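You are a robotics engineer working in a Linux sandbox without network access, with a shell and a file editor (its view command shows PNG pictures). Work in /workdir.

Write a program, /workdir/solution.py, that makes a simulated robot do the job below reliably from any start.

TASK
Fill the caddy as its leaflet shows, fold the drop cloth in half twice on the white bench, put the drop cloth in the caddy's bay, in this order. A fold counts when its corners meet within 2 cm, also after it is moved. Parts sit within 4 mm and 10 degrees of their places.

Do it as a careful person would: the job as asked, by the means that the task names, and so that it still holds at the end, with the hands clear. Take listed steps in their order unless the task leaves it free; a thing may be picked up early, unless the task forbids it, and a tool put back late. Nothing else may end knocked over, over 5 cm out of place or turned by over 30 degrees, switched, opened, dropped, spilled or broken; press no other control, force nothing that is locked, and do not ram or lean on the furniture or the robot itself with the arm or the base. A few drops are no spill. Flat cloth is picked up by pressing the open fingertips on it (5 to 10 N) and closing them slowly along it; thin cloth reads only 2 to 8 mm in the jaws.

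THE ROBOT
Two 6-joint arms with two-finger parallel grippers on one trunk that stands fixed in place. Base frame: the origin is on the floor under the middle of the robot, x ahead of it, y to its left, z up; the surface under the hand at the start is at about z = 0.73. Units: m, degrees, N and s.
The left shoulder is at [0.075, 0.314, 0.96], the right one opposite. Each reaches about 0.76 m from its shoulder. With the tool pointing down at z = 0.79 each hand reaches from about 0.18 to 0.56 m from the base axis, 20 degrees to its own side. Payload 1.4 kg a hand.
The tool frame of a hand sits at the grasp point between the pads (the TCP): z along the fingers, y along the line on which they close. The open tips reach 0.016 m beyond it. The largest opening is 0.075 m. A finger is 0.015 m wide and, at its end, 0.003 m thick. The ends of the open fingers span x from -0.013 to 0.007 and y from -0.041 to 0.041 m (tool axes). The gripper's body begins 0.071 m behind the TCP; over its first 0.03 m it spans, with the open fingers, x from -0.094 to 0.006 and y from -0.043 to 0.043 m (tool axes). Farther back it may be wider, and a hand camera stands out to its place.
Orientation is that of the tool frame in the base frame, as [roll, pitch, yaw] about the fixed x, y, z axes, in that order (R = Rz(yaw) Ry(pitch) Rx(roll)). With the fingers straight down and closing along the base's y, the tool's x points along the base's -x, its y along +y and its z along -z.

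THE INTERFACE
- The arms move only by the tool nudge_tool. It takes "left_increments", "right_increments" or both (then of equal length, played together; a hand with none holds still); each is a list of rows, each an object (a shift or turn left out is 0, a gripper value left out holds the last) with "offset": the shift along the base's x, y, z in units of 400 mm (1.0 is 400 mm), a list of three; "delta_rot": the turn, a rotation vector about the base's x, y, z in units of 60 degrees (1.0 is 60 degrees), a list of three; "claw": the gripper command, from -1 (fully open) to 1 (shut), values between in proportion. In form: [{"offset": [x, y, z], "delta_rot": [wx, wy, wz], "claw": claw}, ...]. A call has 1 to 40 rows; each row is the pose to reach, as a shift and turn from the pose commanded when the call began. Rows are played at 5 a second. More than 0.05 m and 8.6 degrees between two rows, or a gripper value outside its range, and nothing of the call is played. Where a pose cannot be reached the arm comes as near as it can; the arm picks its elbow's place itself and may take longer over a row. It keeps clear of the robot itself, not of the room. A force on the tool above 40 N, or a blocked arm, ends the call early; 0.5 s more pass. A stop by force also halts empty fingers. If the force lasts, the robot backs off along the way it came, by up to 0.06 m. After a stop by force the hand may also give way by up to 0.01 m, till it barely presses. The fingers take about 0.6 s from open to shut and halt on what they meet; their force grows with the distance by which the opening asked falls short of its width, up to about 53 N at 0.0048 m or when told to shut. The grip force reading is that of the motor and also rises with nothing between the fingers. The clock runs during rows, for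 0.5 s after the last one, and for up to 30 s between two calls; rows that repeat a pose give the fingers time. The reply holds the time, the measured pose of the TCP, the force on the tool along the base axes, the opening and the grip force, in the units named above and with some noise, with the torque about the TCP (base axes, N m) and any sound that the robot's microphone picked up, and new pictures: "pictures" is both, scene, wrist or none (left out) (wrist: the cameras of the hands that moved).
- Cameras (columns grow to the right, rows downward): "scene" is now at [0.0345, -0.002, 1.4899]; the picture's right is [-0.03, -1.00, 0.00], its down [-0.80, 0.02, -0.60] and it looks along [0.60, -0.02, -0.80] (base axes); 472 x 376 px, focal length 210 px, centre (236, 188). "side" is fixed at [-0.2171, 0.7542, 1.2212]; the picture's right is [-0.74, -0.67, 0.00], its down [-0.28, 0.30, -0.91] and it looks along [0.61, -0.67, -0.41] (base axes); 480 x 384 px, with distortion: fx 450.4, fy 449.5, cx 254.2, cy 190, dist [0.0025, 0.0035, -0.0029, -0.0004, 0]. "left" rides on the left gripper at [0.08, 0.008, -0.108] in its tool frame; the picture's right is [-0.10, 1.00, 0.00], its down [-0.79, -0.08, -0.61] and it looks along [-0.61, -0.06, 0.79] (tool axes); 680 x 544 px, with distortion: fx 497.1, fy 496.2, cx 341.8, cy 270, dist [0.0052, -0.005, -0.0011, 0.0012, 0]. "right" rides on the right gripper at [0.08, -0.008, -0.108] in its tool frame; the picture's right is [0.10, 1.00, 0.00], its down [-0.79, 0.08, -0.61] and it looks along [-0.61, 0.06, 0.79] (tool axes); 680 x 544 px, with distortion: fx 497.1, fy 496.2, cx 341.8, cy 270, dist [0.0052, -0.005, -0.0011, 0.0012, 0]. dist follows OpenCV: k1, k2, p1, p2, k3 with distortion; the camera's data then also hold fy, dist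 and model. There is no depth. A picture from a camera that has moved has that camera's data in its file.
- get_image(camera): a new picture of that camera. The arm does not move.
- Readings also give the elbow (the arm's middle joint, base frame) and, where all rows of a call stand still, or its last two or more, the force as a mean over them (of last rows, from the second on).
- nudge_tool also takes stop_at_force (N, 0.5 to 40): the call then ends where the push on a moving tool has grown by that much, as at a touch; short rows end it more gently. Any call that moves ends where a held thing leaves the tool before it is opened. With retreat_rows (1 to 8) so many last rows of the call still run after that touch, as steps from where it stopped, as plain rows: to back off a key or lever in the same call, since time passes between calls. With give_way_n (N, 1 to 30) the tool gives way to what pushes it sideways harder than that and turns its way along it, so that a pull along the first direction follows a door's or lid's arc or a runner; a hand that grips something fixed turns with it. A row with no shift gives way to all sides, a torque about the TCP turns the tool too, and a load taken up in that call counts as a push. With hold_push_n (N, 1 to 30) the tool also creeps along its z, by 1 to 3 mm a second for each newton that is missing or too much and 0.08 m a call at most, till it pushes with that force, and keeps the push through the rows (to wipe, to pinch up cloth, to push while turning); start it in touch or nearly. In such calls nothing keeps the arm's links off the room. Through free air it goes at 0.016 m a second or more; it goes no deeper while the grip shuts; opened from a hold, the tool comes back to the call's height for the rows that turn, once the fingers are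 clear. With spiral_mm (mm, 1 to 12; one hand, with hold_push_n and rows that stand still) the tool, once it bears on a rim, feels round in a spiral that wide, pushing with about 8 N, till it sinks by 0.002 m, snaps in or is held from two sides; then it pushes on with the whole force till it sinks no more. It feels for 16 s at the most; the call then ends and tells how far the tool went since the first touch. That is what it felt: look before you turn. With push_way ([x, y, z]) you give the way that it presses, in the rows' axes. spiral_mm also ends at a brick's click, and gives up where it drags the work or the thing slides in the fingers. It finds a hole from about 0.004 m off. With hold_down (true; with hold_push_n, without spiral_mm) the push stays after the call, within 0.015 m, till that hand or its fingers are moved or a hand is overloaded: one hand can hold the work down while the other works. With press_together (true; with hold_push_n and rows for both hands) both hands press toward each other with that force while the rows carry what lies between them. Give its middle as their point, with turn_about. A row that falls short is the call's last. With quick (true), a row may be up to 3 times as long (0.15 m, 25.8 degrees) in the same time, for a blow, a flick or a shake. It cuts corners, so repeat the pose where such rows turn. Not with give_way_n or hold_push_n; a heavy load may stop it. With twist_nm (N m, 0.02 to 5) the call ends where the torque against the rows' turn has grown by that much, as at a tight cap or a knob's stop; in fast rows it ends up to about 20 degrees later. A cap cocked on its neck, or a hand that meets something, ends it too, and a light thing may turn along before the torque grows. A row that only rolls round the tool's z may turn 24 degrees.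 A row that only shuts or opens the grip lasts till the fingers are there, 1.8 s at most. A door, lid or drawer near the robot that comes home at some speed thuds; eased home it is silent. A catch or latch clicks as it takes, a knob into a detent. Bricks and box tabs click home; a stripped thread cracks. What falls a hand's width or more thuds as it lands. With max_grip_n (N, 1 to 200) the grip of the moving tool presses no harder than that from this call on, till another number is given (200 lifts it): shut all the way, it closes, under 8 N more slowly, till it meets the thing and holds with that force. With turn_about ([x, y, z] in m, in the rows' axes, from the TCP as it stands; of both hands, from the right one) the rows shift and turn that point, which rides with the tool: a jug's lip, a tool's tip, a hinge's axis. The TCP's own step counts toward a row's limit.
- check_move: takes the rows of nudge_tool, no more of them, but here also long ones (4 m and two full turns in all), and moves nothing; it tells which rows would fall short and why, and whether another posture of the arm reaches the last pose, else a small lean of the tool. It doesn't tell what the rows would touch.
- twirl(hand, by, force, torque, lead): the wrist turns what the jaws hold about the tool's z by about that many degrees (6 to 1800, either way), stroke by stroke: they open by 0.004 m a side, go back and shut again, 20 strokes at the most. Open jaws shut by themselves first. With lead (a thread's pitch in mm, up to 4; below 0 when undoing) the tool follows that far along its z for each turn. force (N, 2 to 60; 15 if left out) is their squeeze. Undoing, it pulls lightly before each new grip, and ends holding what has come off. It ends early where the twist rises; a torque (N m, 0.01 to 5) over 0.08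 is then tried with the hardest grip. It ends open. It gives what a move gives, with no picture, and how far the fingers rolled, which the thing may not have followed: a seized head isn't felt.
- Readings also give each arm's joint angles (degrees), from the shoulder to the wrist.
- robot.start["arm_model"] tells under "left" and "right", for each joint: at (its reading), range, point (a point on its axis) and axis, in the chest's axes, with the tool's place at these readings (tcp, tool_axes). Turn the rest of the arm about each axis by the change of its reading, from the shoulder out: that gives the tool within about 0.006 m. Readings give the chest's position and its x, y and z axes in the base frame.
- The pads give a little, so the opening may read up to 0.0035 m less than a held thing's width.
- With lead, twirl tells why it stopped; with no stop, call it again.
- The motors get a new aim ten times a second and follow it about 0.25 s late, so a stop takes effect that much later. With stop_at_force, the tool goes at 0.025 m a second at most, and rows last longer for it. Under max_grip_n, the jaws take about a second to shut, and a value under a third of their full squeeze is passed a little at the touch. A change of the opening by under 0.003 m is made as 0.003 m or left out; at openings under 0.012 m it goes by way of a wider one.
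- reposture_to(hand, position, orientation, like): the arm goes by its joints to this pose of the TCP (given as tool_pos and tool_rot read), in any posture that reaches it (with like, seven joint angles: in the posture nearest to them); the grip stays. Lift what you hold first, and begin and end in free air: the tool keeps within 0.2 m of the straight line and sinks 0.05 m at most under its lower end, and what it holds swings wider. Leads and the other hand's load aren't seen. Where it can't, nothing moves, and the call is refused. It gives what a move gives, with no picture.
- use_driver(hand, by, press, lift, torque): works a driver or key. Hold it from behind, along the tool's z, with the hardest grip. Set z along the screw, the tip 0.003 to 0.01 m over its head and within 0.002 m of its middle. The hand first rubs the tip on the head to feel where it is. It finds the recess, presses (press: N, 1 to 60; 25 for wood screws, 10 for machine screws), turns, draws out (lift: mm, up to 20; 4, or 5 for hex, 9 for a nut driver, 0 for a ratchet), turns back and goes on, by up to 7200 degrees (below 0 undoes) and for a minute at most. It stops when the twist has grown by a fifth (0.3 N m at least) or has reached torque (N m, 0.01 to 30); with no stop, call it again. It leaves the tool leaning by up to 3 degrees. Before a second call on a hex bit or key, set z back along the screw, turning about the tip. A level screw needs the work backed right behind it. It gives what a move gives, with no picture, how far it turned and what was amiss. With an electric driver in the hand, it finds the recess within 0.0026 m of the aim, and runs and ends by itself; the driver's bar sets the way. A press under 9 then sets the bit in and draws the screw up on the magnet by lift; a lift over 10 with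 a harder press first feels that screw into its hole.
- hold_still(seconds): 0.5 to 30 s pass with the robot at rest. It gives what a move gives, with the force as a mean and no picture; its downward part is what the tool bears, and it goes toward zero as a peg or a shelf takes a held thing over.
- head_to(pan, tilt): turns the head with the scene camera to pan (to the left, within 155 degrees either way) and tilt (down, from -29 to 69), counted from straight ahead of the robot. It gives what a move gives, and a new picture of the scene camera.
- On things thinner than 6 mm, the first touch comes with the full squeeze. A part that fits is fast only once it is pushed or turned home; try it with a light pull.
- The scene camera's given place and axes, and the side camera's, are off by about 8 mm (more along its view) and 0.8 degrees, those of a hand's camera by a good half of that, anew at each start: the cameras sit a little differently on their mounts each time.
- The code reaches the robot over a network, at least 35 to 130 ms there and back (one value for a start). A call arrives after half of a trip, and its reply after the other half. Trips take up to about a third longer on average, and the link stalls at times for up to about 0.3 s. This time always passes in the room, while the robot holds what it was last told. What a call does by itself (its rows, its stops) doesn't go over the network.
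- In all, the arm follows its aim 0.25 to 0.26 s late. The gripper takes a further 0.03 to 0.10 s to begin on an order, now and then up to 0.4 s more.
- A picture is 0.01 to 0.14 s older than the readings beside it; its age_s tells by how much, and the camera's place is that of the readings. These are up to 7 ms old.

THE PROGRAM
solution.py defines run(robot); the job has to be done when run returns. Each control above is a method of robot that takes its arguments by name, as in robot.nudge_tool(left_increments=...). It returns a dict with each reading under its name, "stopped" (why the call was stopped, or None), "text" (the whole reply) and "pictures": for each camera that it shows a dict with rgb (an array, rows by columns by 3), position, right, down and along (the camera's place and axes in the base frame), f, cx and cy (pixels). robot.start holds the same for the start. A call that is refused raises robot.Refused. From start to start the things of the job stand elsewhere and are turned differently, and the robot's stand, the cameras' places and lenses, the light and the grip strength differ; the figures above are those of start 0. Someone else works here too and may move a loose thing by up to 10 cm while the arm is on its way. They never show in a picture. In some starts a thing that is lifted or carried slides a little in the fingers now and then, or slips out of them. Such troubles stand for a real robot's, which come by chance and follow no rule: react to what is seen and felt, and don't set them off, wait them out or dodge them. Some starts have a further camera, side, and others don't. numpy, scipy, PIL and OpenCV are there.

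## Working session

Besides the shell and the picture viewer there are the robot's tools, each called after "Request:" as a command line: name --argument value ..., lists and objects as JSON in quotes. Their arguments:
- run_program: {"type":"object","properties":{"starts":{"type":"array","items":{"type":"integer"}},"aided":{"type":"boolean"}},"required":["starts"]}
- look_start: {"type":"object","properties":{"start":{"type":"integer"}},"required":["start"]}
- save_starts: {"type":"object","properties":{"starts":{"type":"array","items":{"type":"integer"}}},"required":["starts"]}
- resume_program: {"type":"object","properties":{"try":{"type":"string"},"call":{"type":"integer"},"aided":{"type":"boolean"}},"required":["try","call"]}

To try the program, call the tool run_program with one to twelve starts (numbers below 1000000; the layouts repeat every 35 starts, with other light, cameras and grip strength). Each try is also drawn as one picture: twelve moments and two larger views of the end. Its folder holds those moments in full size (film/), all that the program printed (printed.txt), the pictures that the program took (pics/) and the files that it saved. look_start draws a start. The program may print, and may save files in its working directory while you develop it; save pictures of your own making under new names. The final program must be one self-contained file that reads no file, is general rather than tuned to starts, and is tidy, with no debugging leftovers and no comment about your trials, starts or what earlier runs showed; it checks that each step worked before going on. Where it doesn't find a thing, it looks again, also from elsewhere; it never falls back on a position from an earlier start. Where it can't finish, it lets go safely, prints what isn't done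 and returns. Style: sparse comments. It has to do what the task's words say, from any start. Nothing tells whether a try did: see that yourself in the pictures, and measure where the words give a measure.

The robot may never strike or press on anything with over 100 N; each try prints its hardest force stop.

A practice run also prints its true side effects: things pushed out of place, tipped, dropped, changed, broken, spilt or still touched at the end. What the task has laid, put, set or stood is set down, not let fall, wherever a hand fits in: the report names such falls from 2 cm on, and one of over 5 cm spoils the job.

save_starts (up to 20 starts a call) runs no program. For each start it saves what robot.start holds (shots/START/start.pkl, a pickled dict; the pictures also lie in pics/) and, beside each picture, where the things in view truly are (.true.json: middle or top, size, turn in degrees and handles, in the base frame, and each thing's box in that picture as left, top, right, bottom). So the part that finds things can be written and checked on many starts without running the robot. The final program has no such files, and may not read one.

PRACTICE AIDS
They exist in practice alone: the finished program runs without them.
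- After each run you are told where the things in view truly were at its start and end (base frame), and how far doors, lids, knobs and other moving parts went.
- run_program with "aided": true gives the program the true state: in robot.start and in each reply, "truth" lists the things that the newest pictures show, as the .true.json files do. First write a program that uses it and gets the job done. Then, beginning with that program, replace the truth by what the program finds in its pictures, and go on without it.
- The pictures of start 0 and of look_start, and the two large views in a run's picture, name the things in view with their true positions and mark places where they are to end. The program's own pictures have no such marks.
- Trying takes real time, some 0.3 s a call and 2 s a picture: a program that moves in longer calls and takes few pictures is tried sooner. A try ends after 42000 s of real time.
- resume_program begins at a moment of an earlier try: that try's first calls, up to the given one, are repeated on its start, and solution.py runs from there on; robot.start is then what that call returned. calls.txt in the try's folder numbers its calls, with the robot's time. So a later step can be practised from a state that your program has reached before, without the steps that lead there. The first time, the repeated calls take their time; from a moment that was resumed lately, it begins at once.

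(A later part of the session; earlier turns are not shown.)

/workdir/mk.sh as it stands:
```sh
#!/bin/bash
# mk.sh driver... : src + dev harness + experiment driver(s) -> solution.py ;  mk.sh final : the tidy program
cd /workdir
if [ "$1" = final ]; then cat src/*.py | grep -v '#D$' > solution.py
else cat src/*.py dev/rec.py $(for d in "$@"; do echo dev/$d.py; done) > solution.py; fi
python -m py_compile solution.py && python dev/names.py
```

View /workdir/runs/043_start29/film.png

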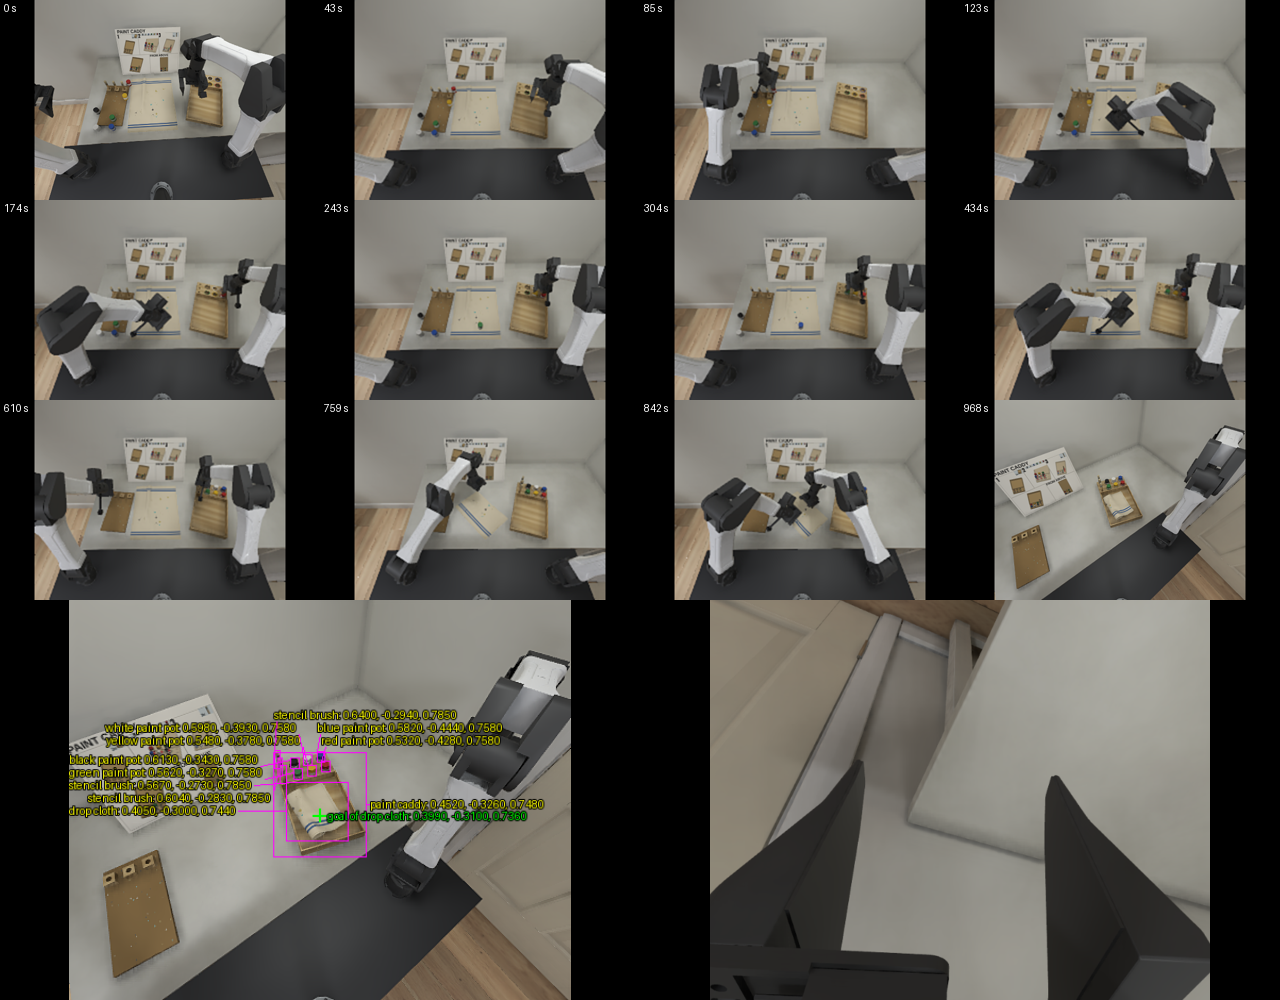

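```bash
cd /workdir && ls runs/043_start29/pics | tail -6; for n in 20 22 23 24 25 26 27 28 29 30; do echo "== $n"; grep -E "BAY|carried 11|GAPS cost" runs/043_start$n/log.txt | cut -c1-200;  grep "located Quarter" runs/043_start$n/log.txt | tail -1| cut -c1-200; done; grep -n "def report" -A45 dev/report.py | head -80
```

```text
497_side.json
497_side.png
500_side.json
500_side.png
501_right.json
501_right.png
== 20
   GAPS cost 0.54
   >> 402 t900 carried 11 w [24.4,3.9] 17 [[1,5,-6],[3,-2,9],[-5,-3,3],[2,0,-7]] z 25
   >> 405 t903 BAY 9 [[50,-89,7],[45,-92,13],[52,-88,11],[47,-85,9]]
   >> 407 t906 located Quarter [ 0.4327 -0.283   4.2971] share 0.99 [[7.4,-9.3],[4.9,-3.8],[8.2,-11.1],[12.0,-7.2]] 9
== 22
   GAPS cost 0.71
   >> 395 t918 carried 11 w [23.6,4.7] 27 [[0,0,-5],[-3,4,13],[-3,-2,5],[6,-3,-12]] z 12
   >> 398 t926 BAY 22 [[65,-71,14],[62,-82,17],[66,-80,17],[68,-60,15]]
   >> 400 t931 located Quarter [ 0.4764 -0.552   6.2762] share 0.94 [[5.0,1.4],[-5.1,6.2],[-4.1,2.2],[15.1,-3.4]] 22
== 23
   GAPS cost 0.54
   >> 405 t891 carried 11 w [24.2,4.7] 23 [[3,7,-10],[2,-2,11],[-3,-5,8],[-3,-1,-7]] z 22
   >> 408 t895 BAY 12 [[62,-82,7],[62,-86,12],[67,-87,11],[68,-77,8]]
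   >> 410 t897 located Quarter [ 0.3969 -0.2444  4.9198] share 1.00 [[6.4,2.9],[2.5,3.7],[1.5,-1.2],[11.3,-3.2]] 12
== 24
   GAPS cost 0.87
   >> 497 t995 carried 11 w [24.0,4.1] 25 [[9,0,-9],[2,-1,15],[-9,3,4],[-2,-2,-10]] z 17
   >> 500 t998 BAY 18 [[57,-89,7],[57,-97,11],[67,-90,12],[61,-80,8]]
   >> 502 t1001 located Quarter [ 0.5003 -0.3608  3.7555] share 0.99 [[10.0,-1.9],[1.4,-2.0],[8.1,-11.6],[18.7,-6.9]] 18
== 25
   GAPS cost 0.71
   >> 386 t864 carried 11 w [23.9,5.0] 13 [[2,3,-5],[5,-2,7],[-4,-4,0],[-3,3,-2]] z 37
   >> 389 t867 BAY 8 [[42,-91,7],[43,-90,15],[47,-87,11],[47,-90,8]]
   >> 391 t869 located Quarter [ 0.5166 -0.3548  4.5588] share 0.95 [[3.9,-4.4],[4.0,-5.4],[6.7,-10.0],[3.6,-9.5]] 8
== 26
   GAPS cost 0.51
   >> 406 t920 carried 11 w [23.7,4.6] 11 [[1,4,-3],[0,-1,5],[-2,-5,1],[2,2,-4]] z 32
   >> 409 t924 BAY 11 [[53,-92,7],[59,-86,14],[61,-86,12],[53,-89,9]]
   >> 411 t927 located Quarter [ 0.3846 -0.4186  5.1843] share 0.96 [[1.0,8.7],[5.4,1.9],[5.3,-0.3],[4.1,8.2]] 11
== 27
   GAPS cost 0.48
   >> 427 t963 carried 11 w [24.1,4.7] 20 [[0,8,-7],[3,-2,10],[-5,-4,2],[1,-3,-4]] z 22
   >> 430 t967 BAY 10 [[49,-81,7],[46,-85,14],[51,-84,11],[50,-78,8]]
   >> 432 t970 located Quarter [ 0.363  -0.3732  5.1241] share 0.81 [[8.8,-1.4],[5.0,2.4],[5.8,-3.4],[11.5,-2.6]] 10
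== 28
   GAPS cost 0.59
   >> 424 t927 carried 11 w [24.6,4.7] 23 [[-9,0,-8],[5,3,8],[7,-2,8],[-2,-1,-10]] z 19
   >> 427 t931 BAY 9 [[61,-74,7],[60,-72,14],[67,-71,13],[64,-67,8]]
   >> 429 t935 located Quarter [ 0.4562 -0.3112  6.32  ] share 0.89 [[2.1,-0.1],[4.2,0.9],[4.9,-6.2],[9.0,-4.3]] 9
== 29
   GAPS cost 0.54
   >> 447 t953 carried 11 w [23.8,4.6] 22 [[0,2,-11],[0,6,11],[1,-3,7],[-2,-4,-6]] z 19
   >> 450 t961 BAY 16 [[-62,66,20],[-60,78,29],[-67,76,31],[-67,71,27]]
   >> 452 t965 located Quarter [ 0.3113 -0.3554 -0.1218] share 0.69 [[15.8,5.9],[3.2,9.4],[5.1,2.5],[9.3,1.1]] 16
== 30
   GAPS cost 0.56
   >> 527 t1086 carried 11 w [24.1,3.7] 44 [[-11,25,-15],[8,-2,14],[-2,-6,9],[5,-16,-9]] z 8
   >> 530 t1090 BAY 45 [[-44,82,7],[-69,89,11],[-69,90,9],[-86,65,10]]
   >> 532 t1094 located Quarter [ 0.3499 -0.292   0.1468] share 0.74 [[15.9,23.0],[3.0,-0.2],[2.0,-0.1],[22.9,-21.6]] 45
10:def report(w, tag, *a):
11-    t = '%d t%.0f' % (w.robot.n, w.reply['time'])
12-    if tag == 'over':
13-        log('  ', t, 'over', [tenths((present(h)[0] - s) @ np.c_[level(x[0]), level(x[0] + pi / 2), UP]) for h, (s, x) in a[0].items()])
14-        if len(a[0]) == 1 and w.robot.truth and not isinstance(w.robot, Fake): w.robot.get_image(camera=next(iter(a[0])).name)
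15-        return
16-    if tag == 'set':
17-        h, mark, seen, spot = a
18-        return log('   >>', t, 'set', h.name[0], 'seen', None if seen is None else tenths(seen - spot), 'read', tenths(mark.local(present(h)[0]) - spot), 'F %.0f w %.1f' % (h.force[2], 1000 * h.width))
19-    if tag in ('led', 'bench', 'again', 'pinched') and w.robot.truth and not isinstance(w.robot, Fake): w.robot.get_image(camera='left')
20-    if tag == 'carried' and a[0] in (8, 12) and len(a[1]) == 2:
21-        (pl, al), (pr, ar) = present(w.left), present(w.right); u = unit(at_height(pr - pl, 0)); v = np.cross(UP, u); v *= np.sign(v @ (a[1][w.left][0][12] - a[1][w.left][0][8]))
22-        log('   STATE', a[0], np.r_[1000 * norm(pl - pr), 1000 * (pl - pr)[2], np.degrees([wrap(al[0] - bearing(u)), al[1:] @ u[:2], -al[1:] @ v[:2], wrap(ar[0] - bearing(-u)), -ar[1:] @ u[:2], -ar[1:] @ v[:2]])].round().astype(int).tolist())
23-    if tag == 'carried' and a[0] not in (3, 11, 12): return
24-    if tag == 'located' and w.robot.truth and not isinstance(w.robot, Fake): c = w.mine(np.array(w.robot.truth['drop cloth']['own_corners']))
25-    else: c = true_corners(w)
26-    widths = 'w ' + tenths([h.width for h in w.arms])
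27-    if tag == 'located': w.mark = a[0]; widths = '%s %s share %.2f' % (type(a[0]).__name__, a[0].place, a[1])
28-    if c is None: return log('   >>', t, tag, widths)
29-    if tag == 'located':
30-        loc = w.mark.local(c); kind = type(w.mark)
31-        if kind is Sheet: loc -= np.array([[-1, 1, 0], [-1, -1, 0], [1, -1, 0], [1, 1, 0]]) * [*Sheet.HALF, 0]
32-        if kind is Half: loc -= np.array([[0, 1, 0], [0, -1, 0], [0, -1, 0], [0, 1, 0]]) * [*Sheet.HALF, 0]
33-        log('   >>', t, tag, widths, tenths(loc[:, :2]), spread(c) if kind is Quarter else 'xo,e ' + tenths((loc[3] - loc[0] + loc[2] - loc[1])[:2] / 2) if kind is Half else ''); w.before = c
34-    elif tag in ('pinched', 'led'):
35-        log('   >>', t, tag, widths, 'moved', ints((c - w.before) @ w.mark.frame[1][:, :2])); w.before = c
36-    elif tag == 'corners':
37-        log('   >>', t, tag, a[0], widths, spread(c), ints((c - present(w.right)[0]) @ w.right.pose()[1])); w.robot.get_image(camera='right')
38-    elif tag == 'bay':
39-        log('   >>', t, 'BAY', spread(c), ints(w.world.caddy.local(c) - [0, .055, 0]))
40-    else:
41-        log('   >>', t, tag, a[0] if a else '', widths, spread(c), ints(c - c.mean(0)), 'z', ints(c[:, 2].min() - BENCH))
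42-def gauge_on(w):
43-    if not w.robot.truth: return
44-    oc = np.array(w.first_truth['drop cloth']['own_corners']); true = Sheet([*oc.mean(0)[:2], bearing(oc[3] + oc[2] - oc[0] - oc[1])]); sh = Sheet(w.world.sheet.place)
45-    w.mine = lambda p: sh.world(true.local(np.array(p)))
```

```bash
cd /workdir && ./mk.sh final && wc solution.py && grep -h '#D$' src/*.py | grep -v -E "^\s*(log|note|report)\(" | cut -c1-200; grep -n -E "open\(|pickle|truth|import|print" solution.py; cat dev/names.py | head -30
```

```text
names ok
  2419  15585 124767 solution.py
            self.debug = label - paint  #D
    fits[0].rival = fits[-1].score  #D
    fit_caddy.all = best[0]  #D
2:from contextlib import contextmanager, suppress
3:from copy import copy
4:from functools import cache, reduce
5:from itertools import chain, product
6:from typing import NamedTuple
8:import cv2
9:import numpy as np
10:from numpy import cos, pi, radians, sin
11:from numpy.linalg import norm
12:from scipy import ndimage
13:from scipy.optimize import least_squares
14:from scipy.spatial.transform import Rotation
660:        """The paint spots printed on the cloth."""
2417:        print(f'Not done: {", ".join(todo)}; {trouble}.')
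import runpy, dis, builtins, types, sys, os
os.chdir('/tmp')
g = runpy.run_path(sys.argv[1] if len(sys.argv) > 1 else '/workdir/solution.py'); seen = set(); bad = set()
def walk(code):
    if code in seen: return
    seen.add(code)
    for i in dis.get_instructions(code):
        if i.opname == 'LOAD_GLOBAL' and i.argval not in g and not hasattr(builtins, i.argval): bad.add((code.co_name, i.argval))
    for c in code.co_consts:
        if isinstance(c, types.CodeType): walk(c)
def visit(o):
    o = getattr(o, '__wrapped__', getattr(o, 'fget', getattr(o, '__func__', o)))
    if isinstance(o, types.FunctionType) and o.__module__ == '<run_path>': walk(o.__code__)
    if isinstance(o, type) and o.__module__ == '<run_path>': [visit(v) for v in vars(o).values()]
for v in list(g.values()): visit(v)
print('UNDEFINED', bad) if bad else print('names ok')
```

Request:
run_program --starts '[31,32,33,34,35,39,43,47,49,51,54]' --aided false

```text
start 31: the program ran to its end; ended at 604 s after 237 calls; force stops 0; side effects: none; picture: runs/046_start31/film.png
truly, at the start (base frame, m): paint caddy middle [0.517, -0.329, 0.748], turned -83.0 degrees; red paint pot middle [0.366, 0.304, 0.764], turned 33.0 degrees; yellow paint pot middle [0.227, 0.229, 0.752], turned -176.0 degrees; green paint pot middle [0.585, 0.273, 0.752], turned -44.0 degrees; blue paint pot middle [0.325, 0.424, 0.745], turned 11.0 degrees; white paint pot middle [0.41, 0.407, 0.752], turned 8.0 degrees; black paint pot middle [0.312, 0.213, 0.752], turned -5.0 degrees; stencil brush middle [0.49, 0.375, 0.791], turned -84.0 degrees; stencil brush middle [0.495, 0.323, 0.791], turned -84.0 degrees; stencil brush middle [0.501, 0.271, 0.791], turned -84.0 degrees; drop cloth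 middle [0.455, 0.0, 0.731], its own corners [[0.257, 0.15, 0.731], [0.255, -0.146, 0.731], [0.651, -0.148, 0.731], [0.655, 0.142, 0.731]], 100% lying open; caddy's bay top [0.571, -0.322, 0.736], turned -83.0 degrees; brown project board middle [0.391, 0.313, 0.745], turned -84.0 degrees
truly, at the end (base frame, m): paint caddy middle [0.517, -0.329, 0.748], turned -83.0 degrees; red paint pot middle [0.401, -0.268, 0.758], turned -90.0 degrees; yellow paint pot middle [0.227, 0.229, 0.752], turned -176.0 degrees; green paint pot middle [0.415, -0.372, 0.758], turned -173.0 degrees; blue paint pot middle [0.349, -0.275, 0.758], turned 147.0 degrees; white paint pot middle [0.356, -0.327, 0.758], turned -111.0 degrees; black paint pot middle [0.363, -0.379, 0.758], turned -44.0 degrees; stencil brush middle [0.49, 0.375, 0.791], turned -84.0 degrees; stencil brush middle [0.495, 0.323, 0.791], turned -84.0 degrees; stencil brush middle [0.501, 0.271, 0.791], turned -84.0 degrees; drop cloth middle [0.455, 0.0, 0.731], its own corners [[0.257, 0.15, 0.731], [0.255, -0.146, 0.731], [0.651, -0.148, 0.731], [0.655, 0.142, 0.731]], 100% lying open; white bench top [0.545, -0.22, 0.73], turned -90.0 degrees; caddy's bay top [0.571, -0.322, 0.736], turned -83.0 degrees; brown project board middle [0.391, 0.313, 0.745], turned -84.0 degrees
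Not done: filling the caddy, the first fold, the second fold, laying the cloth in the caddy's bay; not in the caddy: the yellow pot.

start 32: the program ran to its end; ended at 972 s after 409 calls; force stops 0; side effects: none; picture: runs/046_start32/film.png
truly, at the start (base frame, m): paint caddy middle [0.467, -0.411, 0.748], turned -179.0 degrees; red paint pot middle [0.343, 0.221, 0.764], turned -33.0 degrees; yellow paint pot middle [0.562, 0.33, 0.752], turned 79.0 degrees; green paint pot middle [0.345, 0.4, 0.752], turned -143.0 degrees; blue paint pot middle [0.391, 0.314, 0.764], turned 88.0 degrees; white paint pot middle [0.234, 0.312, 0.764], turned 122.0 degrees; black paint pot middle [0.406, 0.419, 0.752], turned 161.0 degrees; stencil brush middle [0.475, 0.335, 0.791], turned -93.0 degrees; stencil brush middle [0.472, 0.283, 0.791], turned -93.0 degrees; stencil brush middle [0.469, 0.231, 0.791], turned -93.0 degrees; drop cloth middle [0.445, 0.03, 0.731], its own corners [[0.245, 0.177, 0.731], [0.247, -0.118, 0.731], [0.643, -0.116, 0.731], [0.643, 0.175, 0.731]], 99% lying open; white bench top [0.545, -0.22, 0.73], turned -90.0 degrees; caddy's bay top [0.468, -0.466, 0.736], turned -179.0 degrees; brown project board middle [0.367, 0.289, 0.745], turned -93.0 degrees
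truly, at the end (base frame, m): paint caddy middle [0.47, -0.411, 0.748], turned -179.0 degrees; red paint pot middle [0.545, -0.304, 0.758], turned -43.0 degrees; yellow paint pot middle [0.492, -0.304, 0.758], turned -13.0 degrees; green paint pot middle [0.438, -0.305, 0.758], turned 128.0 degrees; blue paint pot middle [0.545, -0.251, 0.758], turned -84.0 degrees; white paint pot middle [0.492, -0.251, 0.758], turned 81.0 degrees; black paint pot middle [0.438, -0.252, 0.758], turned 54.0 degrees; stencil brush middle [0.385, -0.316, 0.785], turned -135.0 degrees; stencil brush middle [0.384, -0.279, 0.785], turned 175.0 degrees; stencil brush middle [0.385, -0.241, 0.785], turned -151.0 degrees; drop cloth middle [0.486, -0.443, 0.743], its own corners [[0.411, -0.358, 0.737], [0.401, -0.378, 0.743], [0.398, -0.377, 0.741], [0.401, -0.378, 0.737]], 26% lying open; white bench top [0.545, -0.22, 0.73], turned -90.0 degrees; caddy's bay top [0.471, -0.466, 0.736], turned -179.0 degrees

start 33: the program ran to its end; ended at 2163 s after 705 calls; force stops 0; side effects: none; picture: runs/046_start33/film.png
truly, at the start (base frame, m): paint caddy middle [0.491, -0.246, 0.748], turned -94.0 degrees; red paint pot middle [0.393, 0.198, 0.745], turned -3.0 degrees; yellow paint pot middle [0.441, 0.459, 0.752], turned -70.0 degrees; green paint pot middle [0.705, 0.208, 0.745], turned -122.0 degrees; blue paint pot middle [0.533, 0.34, 0.764], turned 83.0 degrees; white paint pot middle [0.529, 0.478, 0.752], turned 135.0 degrees; black paint pot middle [0.262, 0.21, 0.752], turned -160.0 degrees; stencil brush middle [0.628, 0.365, 0.791], turned -90.0 degrees; stencil brush middle [0.628, 0.313, 0.791], turned -90.0 degrees; stencil brush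 middle [0.628, 0.261, 0.791], turned -90.0 degrees; drop cloth middle [0.499, 0.05, 0.731], its own corners [[0.298, 0.194, 0.731], [0.303, -0.101, 0.731], [0.699, -0.093, 0.731], [0.695, 0.197, 0.731]], 100% lying open; white bench top [0.595, -0.17, 0.73], turned -90.0 degrees; caddy's bay top [0.546, -0.25, 0.736], turned -94.0 degrees; brown project board middle [0.523, 0.312, 0.745], turned -90.0 degrees
truly, at the end (base frame, m): paint caddy middle [0.491, -0.246, 0.748], turned -94.0 degrees; red paint pot middle [0.389, -0.163, 0.758], turned -57.0 degrees; yellow paint pot middle [0.386, -0.216, 0.758], turned 152.0 degrees; green paint pot middle [0.383, -0.268, 0.758], turned 68.0 degrees; blue paint pot middle [0.337, -0.16, 0.758], turned -7.0 degrees; white paint pot middle [0.335, -0.213, 0.758], turned 26.0 degrees; black paint pot middle [0.331, -0.265, 0.758], turned 161.0 degrees; stencil brush middle [0.39, -0.324, 0.785], turned 74.0 degrees; stencil brush middle [0.236, -0.015, 0.052], turned -138.0 degrees; stencil brush middle [0.314, -0.319, 0.785], turned 112.0 degrees; drop cloth middle [0.492, 0.045, 0.731], its own corners [[0.288, 0.18, 0.731], [0.303, -0.105, 0.731], [0.693, -0.096, 0.731], [0.683, 0.2, 0.731]], 100% lying open; white bench top [0.595, -0.17, 0.73], turned -90.0 degrees; caddy's bay top [0.546, -0.25, 0.736], turned -94.0 degrees
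Not done: filling the caddy, the first fold, the second fold, laying the cloth in the caddy's bay; not in the caddy: brush 2.

start 34: the program ran to its end; ended at 963 s after 415 calls; force stops 0; side effects: none; picture: runs/046_start34/film.png
truly, at the start (base frame, m): paint caddy middle [0.451, -0.393, 0.748], turned 166.0 degrees; red paint pot middle [0.21, 0.311, 0.752], turned 116.0 degrees; yellow paint pot middle [0.271, 0.403, 0.752], turned 38.0 degrees; green paint pot middle [0.567, 0.269, 0.752], turned -26.0 degrees; blue paint pot middle [0.539, 0.367, 0.752], turned 41.0 degrees; white paint pot middle [0.363, 0.202, 0.752], turned 180.0 degrees; black paint pot middle [0.48, 0.428, 0.752], turned 10.0 degrees; stencil brush middle [0.475, 0.369, 0.791], turned -88.0 degrees; stencil brush middle [0.477, 0.317, 0.791], turned -88.0 degrees; stencil brush middle [0.479, 0.265, 0.791], turned -88.0 degrees; drop cloth middle [0.445, 0.03, 0.731], its own corners [[0.245, 0.177, 0.731], [0.247, -0.118, 0.731], [0.643, -0.116, 0.731], [0.643, 0.175, 0.731]], 99% lying open; white bench top [0.545, -0.22, 0.73], turned -90.0 degrees; caddy's bay top [0.438, -0.446, 0.736], turned 166.0 degrees; brown project board middle [0.372, 0.313, 0.745], turned -88.0 degrees
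truly, at the end (base frame, m): paint caddy middle [0.451, -0.393, 0.748], turned 166.0 degrees; red paint pot middle [0.551, -0.308, 0.758], turned -173.0 degrees; yellow paint pot middle [0.5, -0.295, 0.758], turned -104.0 degrees; green paint pot middle [0.448, -0.282, 0.758], turned -116.0 degrees; blue paint pot middle [0.563, -0.256, 0.758], turned 151.0 degrees; white paint pot middle [0.513, -0.245, 0.758], turned 90.0 degrees; black paint pot middle [0.461, -0.23, 0.758], turned -72.0 degrees; stencil brush middle [0.393, -0.28, 0.785], turned 161.0 degrees; stencil brush middle [0.403, -0.244, 0.785], turned 175.0 degrees; stencil brush middle [0.411, -0.207, 0.785], turned -159.0 degrees; drop cloth middle [0.443, -0.428, 0.739], its own corners [[0.396, -0.328, 0.737], [0.396, -0.326, 0.743], [0.386, -0.326, 0.743], [0.389, -0.326, 0.738]], 26% lying open; white bench top [0.545, -0.22, 0.73], turned -90.0 degrees; caddy's bay top [0.438, -0.446, 0.736], turned 166.0 degrees; brown project board middle [0.372, 0.312, 0.745], turned -88.0 degrees

start 35: the program ran to its end; ended at 920 s after 374 calls; force stops 0; side effects: none; picture: runs/046_start35/film.png
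truly, at the start (base frame, m): paint caddy middle [0.477, -0.334, 0.748], turned 174.0 degrees; red paint pot middle [0.37, 0.204, 0.746], turned 5.0 degrees; yellow paint pot middle [0.491, 0.382, 0.764], turned -98.0 degrees; green paint pot middle [0.624, 0.397, 0.752], turned -158.0 degrees; blue paint pot middle [0.409, 0.296, 0.764], turned 72.0 degrees; white paint pot middle [0.642, 0.271, 0.752], turned -72.0 degrees; black paint pot middle [0.273, 0.393, 0.752], turned -167.0 degrees; stencil brush middle [0.566, 0.363, 0.791], turned -94.0 degrees; stencil brush middle [0.562, 0.311, 0.791], turned -94.0 degrees; stencil brush middle [0.558, 0.259, 0.791], turned -94.0 degrees; drop cloth middle [0.495, 0.08, 0.731], its own corners [[0.296, 0.226, 0.731], [0.297, -0.068, 0.731], [0.693, -0.066, 0.731], [0.693, 0.225, 0.731]], 99% lying open; white bench top [0.595, -0.17, 0.73], turned -90.0 degrees; caddy's bay top [0.471, -0.388, 0.736], turned 174.0 degrees; brown project board middle [0.457, 0.318, 0.745], turned -94.0 degrees
truly, at the end (base frame, m): paint caddy middle [0.477, -0.334, 0.748], turned 174.0 degrees; red paint pot middle [0.563, -0.236, 0.758], turned -25.0 degrees; yellow paint pot middle [0.512, -0.231, 0.758], turned -178.0 degrees; green paint pot middle [0.459, -0.225, 0.758], turned 171.0 degrees; blue paint pot middle [0.57, -0.185, 0.758], turned -14.0 degrees; white paint pot middle [0.518, -0.178, 0.758], turned -142.0 degrees; black paint pot middle [0.465, -0.173, 0.758], turned 44.0 degrees; stencil brush middle [0.404, -0.23, 0.785], turned -134.0 degrees; stencil brush middle [0.408, -0.192, 0.785], turned 168.0 degrees; stencil brush middle [0.411, -0.155, 0.785], turned -176.0 degrees; drop cloth middle [0.476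, -0.396, 0.747], its own corners [[0.415, -0.31, 0.737], [0.416, -0.302, 0.746], [0.408, -0.308, 0.742], [0.408, -0.312, 0.739]], 20% lying open; white bench top [0.595, -0.17, 0.73], turned -90.0 degrees; caddy's bay top [0.471, -0.388, 0.736], turned 174.0 degrees

start 39: the program ran to its end; ended at 1055 s after 448 calls; force stops 0; side effects: none; picture: runs/046_start39/film.png
truly, at the start (base frame, m): paint caddy middle [0.398, -0.36, 0.748], turned -153.0 degrees; red paint pot middle [0.535, 0.333, 0.752], turned 75.0 degrees; yellow paint pot middle [0.27, 0.401, 0.752], turned 2.0 degrees; green paint pot middle [0.279, 0.333, 0.764], turned 177.0 degrees; blue paint pot middle [0.203, 0.309, 0.764], turned -104.0 degrees; white paint pot middle [0.294, 0.187, 0.746], turned -6.0 degrees; black paint pot middle [0.481, 0.147, 0.746], turned 8.0 degrees; stencil brush middle [0.45, 0.336, 0.791], turned -98.0 degrees; stencil brush middle [0.443, 0.285, 0.791], turned -98.0 degrees; stencil brush middle [0.436, 0.233, 0.791], turned -98.0 degrees; drop cloth middle [0.406, 0.027, 0.731], its own corners [[0.209, 0.178, 0.731], [0.205, -0.117, 0.731], [0.601, -0.123, 0.731], [0.607, 0.167, 0.731]], 100% lying open; white bench top [0.495, -0.22, 0.73], turned -90.0 degrees; caddy's bay top [0.423, -0.409, 0.736], turned -153.0 degrees; brown project board middle [0.339, 0.299, 0.745], turned -98.0 degrees; paint caddy leaflet middle [0.718, 0.006, 0.863], turned -90.0 degrees
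truly, at the end (base frame, m): paint caddy middle [0.398, -0.36, 0.748], turned -153.0 degrees; red paint pot middle [0.418, -0.231, 0.758], turned 76.0 degrees; yellow paint pot middle [0.37, -0.254, 0.758], turned 167.0 degrees; green paint pot middle [0.323, -0.278, 0.758], turned 119.0 degrees; blue paint pot middle [0.394, -0.184, 0.758], turned -134.0 degrees; white paint pot middle [0.347, -0.208, 0.758], turned 58.0 degrees; black paint pot middle [0.299, -0.231, 0.758], turned -32.0 degrees; stencil brush middle [0.28, -0.313, 0.785], turned 171.0 degrees; stencil brush middle [0.263, -0.279, 0.785], turned 82.0 degrees; stencil brush middle [0.246, -0.245, 0.785], turned 62.0 degrees; drop cloth middle [0.436, -0.408, 0.745], its own corners [[0.337, -0.36, 0.737], [0.339, -0.361, 0.744], [0.334, -0.367, 0.741], [0.333, -0.368, 0.738]], 22% lying open; white bench top [0.495, -0.22, 0.73], turned -90.0 degrees; caddy's bay top [0.423, -0.409, 0.736], turned -153.0 degrees; brown project board middle [0.339, 0.299, 0.745], turned -98.0 degrees

start 43: the program ran to its end; ended at 987 s after 411 calls; force stops 0; side effects: none; picture: runs/046_start43/film.png
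truly, at the start (base frame, m): paint caddy middle [0.437, -0.273, 0.748], turned -94.0 degrees; red paint pot middle [0.31, 0.425, 0.752], turned -180.0 degrees; yellow paint pot middle [0.407, 0.43, 0.752], turned 80.0 degrees; green paint pot middle [0.593, 0.278, 0.745], turned -83.0 degrees; blue paint pot middle [0.293, 0.256, 0.764], turned 173.0 degrees; white paint pot middle [0.55, 0.4, 0.752], turned -136.0 degrees; black paint pot middle [0.21, 0.289, 0.752], turned -1.0 degrees; stencil brush middle [0.515, 0.341, 0.791], turned -84.0 degrees; stencil brush middle [0.521, 0.29, 0.791], turned -84.0 degrees; stencil brush middle [0.526, 0.238, 0.791], turned -84.0 degrees; drop cloth middle [0.445, 0.049, 0.731], its own corners [[0.236, 0.182, 0.731], [0.257, -0.112, 0.731], [0.653, -0.083, 0.731], [0.632, 0.206, 0.731]], 100% lying open; white bench top [0.545, -0.22, 0.73], turned -90.0 degrees; caddy's bay top [0.492, -0.277, 0.736], turned -94.0 degrees; brown project board middle [0.416, 0.279, 0.745], turned -84.0 degrees
truly, at the end (base frame, m): paint caddy middle [0.437, -0.273, 0.748], turned -94.0 degrees; red paint pot middle [0.335, -0.19, 0.758], turned 4.0 degrees; yellow paint pot middle [0.331, -0.242, 0.758], turned -31.0 degrees; green paint pot middle [0.328, -0.294, 0.758], turned 139.0 degrees; blue paint pot middle [0.283, -0.186, 0.758], turned 71.0 degrees; white paint pot middle [0.279, -0.238, 0.758], turned -156.0 degrees; black paint pot middle [0.276, -0.291, 0.758], turned 59.0 degrees; stencil brush middle [0.336, -0.349, 0.785], turned -154.0 degrees; stencil brush middle [0.298, -0.346, 0.785], turned -133.0 degrees; stencil brush middle [0.26, -0.345, 0.785], turned 112.0 degrees; drop cloth middle [0.492, -0.264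, 0.747], its own corners [[0.399, -0.32, 0.737], [0.397, -0.31, 0.744], [0.401, -0.326, 0.743], [0.404, -0.325, 0.737]], 21% lying open; white bench top [0.545, -0.22, 0.73], turned -90.0 degrees; caddy's bay top [0.492, -0.277, 0.736], turned -94.0 degrees

start 47: the program ran to its end; ended at 885 s after 378 calls; force stops 0; side effects: none; picture: runs/046_start47/film.png
truly, at the start (base frame, m): paint caddy middle [0.463, -0.342, 0.748], turned -95.0 degrees; red paint pot middle [0.3, 0.4, 0.752], turned 131.0 degrees; yellow paint pot middle [0.246, 0.281, 0.764], turned 99.0 degrees; green paint pot middle [0.268, 0.222, 0.764], turned -112.0 degrees; blue paint pot middle [0.575, 0.367, 0.752], turned 54.0 degrees; white paint pot middle [0.485, 0.413, 0.752], turned -81.0 degrees; black paint pot middle [0.553, 0.236, 0.752], turned -104.0 degrees; stencil brush middle [0.487, 0.341, 0.791], turned -87.0 degrees; stencil brush middle [0.49, 0.289, 0.791], turned -87.0 degrees; stencil brush middle [0.493, 0.237, 0.791], turned -87.0 degrees; drop cloth middle [0.445, 0.03, 0.731], its own corners [[0.245, 0.177, 0.731], [0.247, -0.118, 0.731], [0.643, -0.116, 0.731], [0.643, 0.175, 0.731]], 99% lying open; white bench top [0.545, -0.22, 0.73], turned -90.0 degrees; caddy's bay top [0.518, -0.347, 0.736], turned -95.0 degrees; brown project board middle [0.385, 0.283, 0.745], turned -87.0 degrees
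truly, at the end (base frame, m): paint caddy middle [0.463, -0.342, 0.748], turned -95.0 degrees; red paint pot middle [0.363, -0.258, 0.758], turned -60.0 degrees; yellow paint pot middle [0.359, -0.309, 0.758], turned 82.0 degrees; green paint pot middle [0.355, -0.362, 0.758], turned -152.0 degrees; blue paint pot middle [0.311, -0.253, 0.758], turned -26.0 degrees; white paint pot middle [0.306, -0.306, 0.758], turned -151.0 degrees; black paint pot middle [0.302, -0.358, 0.758], turned 107.0 degrees; stencil brush middle [0.361, -0.417, 0.785], turned 161.0 degrees; stencil brush middle [0.324, -0.414, 0.785], turned 173.0 degrees; stencil brush middle [0.285, -0.41, 0.785], turned -167.0 degrees; drop cloth middle [0.525, -0.328, 0.747], its own corners [[0.441, -0.397, 0.737], [0.443, -0.398, 0.743], [0.447, -0.408, 0.741], [0.448, -0.408, 0.738]], 21% lying open; white bench top [0.545, -0.22, 0.73], turned -90.0 degrees; caddy's bay top [0.518, -0.347, 0.736], turned -95.0 degrees

start 49: the program ran to its end; ended at 871 s after 364 calls; force stops 0; side effects: none; picture: runs/046_start49/film.png
truly, at the start (base frame, m): paint caddy middle [0.502, -0.366, 0.748], turned -96.0 degrees; red paint pot middle [0.338, 0.191, 0.764], turned -164.0 degrees; yellow paint pot middle [0.357, 0.375, 0.752], turned -160.0 degrees; green paint pot middle [0.474, 0.369, 0.745], turned -177.0 degrees; blue paint pot middle [0.278, 0.241, 0.752], turned 84.0 degrees; white paint pot middle [0.271, 0.317, 0.752], turned 160.0 degrees; black paint pot middle [0.643, 0.275, 0.752], turned -2.0 degrees; stencil brush middle [0.55, 0.302, 0.791], turned -90.0 degrees; stencil brush middle [0.55, 0.25, 0.791], turned -90.0 degrees; stencil brush middle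 [0.55, 0.198, 0.791], turned -90.0 degrees; drop cloth middle [0.495, -0.02, 0.731], its own corners [[0.295, 0.127, 0.731], [0.297, -0.168, 0.731], [0.693, -0.166, 0.731], [0.693, 0.125, 0.731]], 99% lying open; white bench top [0.595, -0.27, 0.73], turned -90.0 degrees; caddy's bay top [0.557, -0.371, 0.736], turned -96.0 degrees; brown project board middle [0.445, 0.25, 0.745], turned -90.0 degrees
truly, at the end (base frame, m): paint caddy middle [0.502, -0.366, 0.748], turned -96.0 degrees; red paint pot middle [0.404, -0.281, 0.758], turned 99.0 degrees; yellow paint pot middle [0.398, -0.332, 0.758], turned 91.0 degrees; green paint pot middle [0.393, -0.385, 0.758], turned 1.0 degrees; blue paint pot middle [0.352, -0.275, 0.758], turned 56.0 degrees; white paint pot middle [0.346, -0.327, 0.758], turned -7.0 degrees; black paint pot middle [0.341, -0.38, 0.758], turned -78.0 degrees; stencil brush middle [0.4, -0.44, 0.785], turned -140.0 degrees; stencil brush middle [0.362, -0.436, 0.785], turned 163.0 degrees; stencil brush middle [0.324, -0.433, 0.785], turned 180.0 degrees; drop cloth middle [0.572, -0.353, 0.745], its own corners [[0.486, -0.414, 0.737], [0.476, -0.414, 0.746], [0.479, -0.422, 0.741], [0.495, -0.421, 0.737]], 21% lying open; white bench top [0.595, -0.27, 0.73], turned -90.0 degrees; caddy's bay top [0.557, -0.371, 0.736], turned -96.0 degrees

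start 51: the program ran to its end; ended at 107 s after 32 calls; force stops 0; side effects: none; picture: runs/046_start51/film.png
truly, at the start (base frame, m): paint caddy middle [0.483, -0.393, 0.748], turned 79.0 degrees; red paint pot middle [0.581, 0.352, 0.752], turned 19.0 degrees; yellow paint pot middle [0.272, 0.334, 0.752], turned 32.0 degrees; green paint pot middle [0.412, 0.368, 0.752], turned 144.0 degrees; blue paint pot middle [0.596, 0.193, 0.752], turned -18.0 degrees; white paint pot middle [0.401, 0.254, 0.764], turned 37.0 degrees; black paint pot middle [0.237, 0.202, 0.764], turned -17.0 degrees; stencil brush middle [0.474, 0.279, 0.791], turned -95.0 degrees; stencil brush middle [0.47, 0.227, 0.791], turned -95.0 degrees; stencil brush middle [0.466, 0.176, 0.791], turned -95.0 degrees; drop cloth middle [0.445, -0.02, 0.731], its own corners [[0.245, 0.127, 0.731], [0.247, -0.168, 0.731], [0.643, -0.166, 0.731], [0.643, 0.125, 0.731]], 99% lying open; white bench top [0.545, -0.27, 0.73], turned -90.0 degrees; caddy's bay top [0.429, -0.383, 0.736], turned 79.0 degrees; brown project board middle [0.365, 0.236, 0.745], turned -95.0 degrees
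truly, at the end (base frame, m): paint caddy middle [0.483, -0.393, 0.748], turned 79.0 degrees; red paint pot middle [0.581, 0.352, 0.752], turned 19.0 degrees; yellow paint pot middle [0.272, 0.334, 0.752], turned 32.0 degrees; green paint pot middle [0.412, 0.368, 0.752], turned 144.0 degrees; blue paint pot middle [0.596, 0.193, 0.752], turned -18.0 degrees; white paint pot middle [0.401, 0.254, 0.764], turned 37.0 degrees; black paint pot middle [0.237, 0.202, 0.764], turned -17.0 degrees; stencil brush middle [0.474, 0.279, 0.791], turned -95.0 degrees; stencil brush middle [0.47, 0.227, 0.791], turned -95.0 degrees; stencil brush middle [0.466, 0.176, 0.791], turned -95.0 degrees; drop cloth middle [0.445, -0.02, 0.731], its own corners [[0.245, 0.127, 0.731], [0.247, -0.168, 0.731], [0.643, -0.166, 0.731], [0.643, 0.125, 0.731]], 99% lying open; white bench top [0.545, -0.27, 0.73], turned -90.0 degrees; caddy's bay top [0.429, -0.383, 0.736], turned 79.0 degrees
Not done: filling the caddy, the first fold, the second fold, laying the cloth in the caddy's bay; the left camera does not show its fingers.

start 54: the program ran to its end; ended at 935 s after 388 calls; force stops 0; side effects: none; picture: runs/046_start54/film.png
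truly, at the start (base frame, m): paint caddy middle [0.52, -0.419, 0.748], turned 162.0 degrees; red paint pot middle [0.223, 0.27, 0.752], turned 121.0 degrees; yellow paint pot middle [0.344, 0.401, 0.752], turned 54.0 degrees; green paint pot middle [0.578, 0.287, 0.752], turned -173.0 degrees; blue paint pot middle [0.567, 0.359, 0.752], turned 11.0 degrees; white paint pot middle [0.211, 0.216, 0.752], turned 163.0 degrees; black paint pot middle [0.228, 0.353, 0.745], turned -90.0 degrees; stencil brush middle [0.5, 0.352, 0.791], turned -90.0 degrees; stencil brush middle [0.5, 0.3, 0.791], turned -90.0 degrees; stencil brush middle [0.5, 0.248, 0.791], turned -90.0 degrees; drop cloth middle [0.46, 0.03, 0.731], its own corners [[0.257, 0.173, 0.731], [0.265, -0.122, 0.731], [0.661, -0.112, 0.731], [0.655, 0.178, 0.731]], 100% lying open; white bench top [0.545, -0.22, 0.73], turned -90.0 degrees; caddy's bay top [0.503, -0.471, 0.736], turned 162.0 degrees; brown project board middle [0.395, 0.3, 0.745], turned -90.0 degrees
truly, at the end (base frame, m): paint caddy middle [0.52, -0.419, 0.748], turned 162.0 degrees; red paint pot middle [0.625, -0.34, 0.758], turned 82.0 degrees; yellow paint pot middle [0.575, -0.324, 0.758], turned -22.0 degrees; green paint pot middle [0.524, -0.308, 0.758], turned 100.0 degrees; blue paint pot middle [0.641, -0.29, 0.758], turned -110.0 degrees; white paint pot middle [0.59, -0.275, 0.758], turned 2.0 degrees; black paint pot middle [0.539, -0.257, 0.758], turned -22.0 degrees; stencil brush middle [0.468, -0.303, 0.785], turned 159.0 degrees; stencil brush middle [0.48, -0.267, 0.785], turned 169.0 degrees; stencil brush middle [0.491, -0.231, 0.785], turned -160.0 degrees; drop cloth middle [0.507, -0.47, 0.747],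 its own corners [[0.47, -0.369, 0.737], [0.47, -0.366, 0.743], [0.464, -0.367, 0.741], [0.462, -0.373, 0.739]], 21% lying open; white bench top [0.545, -0.22, 0.73], turned -90.0 degrees; caddy's bay top [0.503, -0.471, 0.736], turned 162.0 degrees
```

```bash
cd /workdir && cp -r src src_046 && cp solution.py solution_046.py && ls runs/046_start51 runs/046_start51/pics | tr '\n' ' '; head -c 2500 runs/046_start51/calls.txt; grep -n "does not show its fingers" -B48 -A12 src/*.py | cut -d- -f3- | cut -c1-190
```

```text
runs/046_start51: calls.txt film film.png pics printed.txt solution.py  runs/046_start51/pics: 000_left.json 000_left.png 000_right.json 000_right.png 000_scene.json 000_scene.png 000_side.json 000_side.png 002_scene.json 002_scene.png 003_left.json 003_left.png 003_right.json 003_right.png 005_left.json 005_left.png 005_right.json 005_right.png 006_left.json 006_left.png 006_right.json 006_right.png 008_left.json 008_left.png 008_right.json 008_right.png 009_left.json 009_left.png 009_right.json 009_right.png 011_left.json 011_left.png 011_right.json 011_right.png 012_left.json 012_left.png 012_right.json 012_right.png 014_left.json 014_left.png 014_right.json 014_right.png 017_scene.json 017_scene.png 018_left.json 018_left.png 018_right.json 018_right.png 020_left.json 020_left.png 020_right.json 020_right.png 021_left.json 021_left.png 021_right.json 021_right.png 023_left.json 023_left.png 023_right.json 023_right.png 024_left.json 024_left.png 024_right.json 024_right.png 026_left.json 026_left.png 026_right.json 026_right.png 027_left.json 027_left.png 027_right.json 027_right.png 029_left.json 029_left.png 029_right.json 029_right.png 032_scene.json 032_scene.png 033_left.json 033_left.png 033_right.json 033_right.png 035_left.json 035_left.png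 035_right.json 035_right.png 036_left.json 036_left.png 036_right.json 036_right.png 038_left.json 038_left.png 038_right.json 038_right.png 039_left.json 039_left.png 039_right.json 039_right.png 041_left.json 041_left.png 041_right.json 041_right.png 042_left.json 042_left.png 042_right.json 042_right.png 044_left.json 044_left.png 044_right.json 044_right.png 1 3.6 s nudge_tool
2 4.8 s head_to
3 11.7 s nudge_tool
4 14.4 s nudge_tool
5 17.1 s nudge_tool
6 19.8 s nudge_tool
7 23.3 s nudge_tool
8 26.8 s nudge_tool
9 29.9 s nudge_tool
10 32.4 s nudge_tool
11 37.6 s nudge_tool
12 38.6 s head_to
13 45.0 s nudge_tool
14 47.7 s nudge_tool
15 50.4 s nudge_tool
16 53.4 s nudge_tool
17 56.8 s nudge_tool
18 60.3 s nudge_tool
19 63.4 s nudge_tool
20 65.9 s nudge_tool
21 71.1 s nudge_tool
22 72.1 s head_to
23 78.8 s nudge_tool
24 81.5 s nudge_tool
25 84.2 s nudge_tool
26 86.8 s nudge_tool
27 90.3 s nudge_tool
28 93.8 s nudge_tool
29 96.7 s nudge_tool
30 99.2 s nudge_tool
31 104.3 s nudge_tool
32 107.3 s nudge_tool
        world = self.world
        holes, board, sheet = world.caddy.world([0, -0.12, 0.02]), world.board.frame[0], world.sheet
        wishes = {self.left: [(board + [-0.06, 0, 0], 0.42, 0, -15), (board + [-0.14, 0.02, 0], 0.36, 10, -25),
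                              (board + [0.03, 0.03, 0], 0.36, 50, -5), (board + [0.17, 0.02, 0], 0.36, 0, -15),
                              (board + [0.13, 0, 0], 0.32, -50, 5), (board + [0.1, -0.03, 0], 0.3, 30, 25),
                              (sheet.world([0.08, 0.05, 0]), 0.34, 0, 25), (sheet.world([-0.13, 0.12, 0]), 0.33, -30, 5)],
                  self.right: [(holes, 0.36, 0, -5), (holes, 0.26, -45, 5), (holes, 0.22, 0, 35), (holes, 0.24, 45, 15),
                               (sheet.world([-0.1, -0.08, 0]), 0.33, 20, 5), (sheet.world([0.1, -0.08, 0]), 0.32, -20, 25),
                               (holes, 0.2, 15, -15), (world.caddy.frame[0], 0.36, -15, 15)]}
        shots = {arm: [] for arm in self.arms}
        for pair in zip(*wishes.values()):
            goals = {arm: self.viewpoint(arm, *wish) or self.parking(arm) for arm, wish in zip(wishes, pair)}
            if goals[self.left][0][1] - goals[self.right][0][1] < 0.25:
                goals[self.right] = self.parking(self.right)
            self.move({arm: arm.arc(pose) for arm, pose in goals.items()}, rest=1, pictures='wrist')
            for arm in goals:
                shots[arm].append((self.reply['pictures'][arm.name], arm.q))
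        return shots

    def look_across(self):
        """Low pictures from where each arm reaches over to the other's side."""
        world, views = self.world, []
        for arm, mark in ((self.right, world.board), (self.left, world.caddy)):
            for x, y, pitch, swing in ((0.3, 0.02, 0.4, 0.4), (0.35, 0.08, 0.6, 0)):
                p = np.array([x, 0.5 * world.sheet.place[1] - 0.02 - y * arm.side, 0.875])
                heading = bearing(p - arm.base)
                heading += np.clip(wrap(bearing(mark.frame[0] - p) - heading), -swing, swing)
                with suppress(Trouble):
                    self.travel({arm: (p, hand_frame(heading, pitch))}, rest=1, pictures='wrist')
                    views.append(self.picture(arm))
        return views

    def refine(self, sightings, views):
        """Adjust all to these sightings, and then to ever closer ones in the views."""
        world = self.world
        for scale in (20, 6, 2):
            adjust(sightings, self.arms, world.landmarks, scale)
        for reach in (5, 3, 2):
            sightings = [s for view in views for s in sight(view, world.landmarks, reach)]
            adjust(sightings, self.arms, world.landmarks, reach / 4)
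        world.parts = {i: world.brush_at_home(i) for i in range(3)}
        return sightings

    def survey(self):
        """Calibrate both arms on the landmarks. Gives the left hand's pictures from above."""
        world, views, sightings = self.world, [], []
        for (arm, shots), mark in zip(self.look_down().items(), (world.board, world.caddy)):
            if not calibrate_eye(arm, [picture for picture, _ in shots]):
src/f_hands.py:163:                raise Trouble(f'the {arm.name} camera does not show its fingers')
            own = [View(picture, arm, q).hide_gripper() for picture, q in shots]
            if calibrate_arm(arm, own, mark) < 150:
                raise Trouble(f'the {arm.name} camera does not show its landmark')
            sheet = sweep(world.sheet, own, 0.04, 0.004, radians(np.arange(-4, 5)), 4)[0][1]
            sightings += [s for view in own for s in sight(view, [mark])]
            sightings += [(view, world.sheet, *rest) for view in own for _, _, *rest in sight(view, [sheet], 5)]
            views += own
        sightings = self.refine(sightings, views)
        low = [view for view in self.look_across() if lock_on(view, world.landmarks, 35)]
        log('low views', len(low))  #D
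        self.refine(sightings + [s for view in low for s in sight(view, world.landmarks)], views + low)
        return [view for view in views if view.arm is self.left]
```

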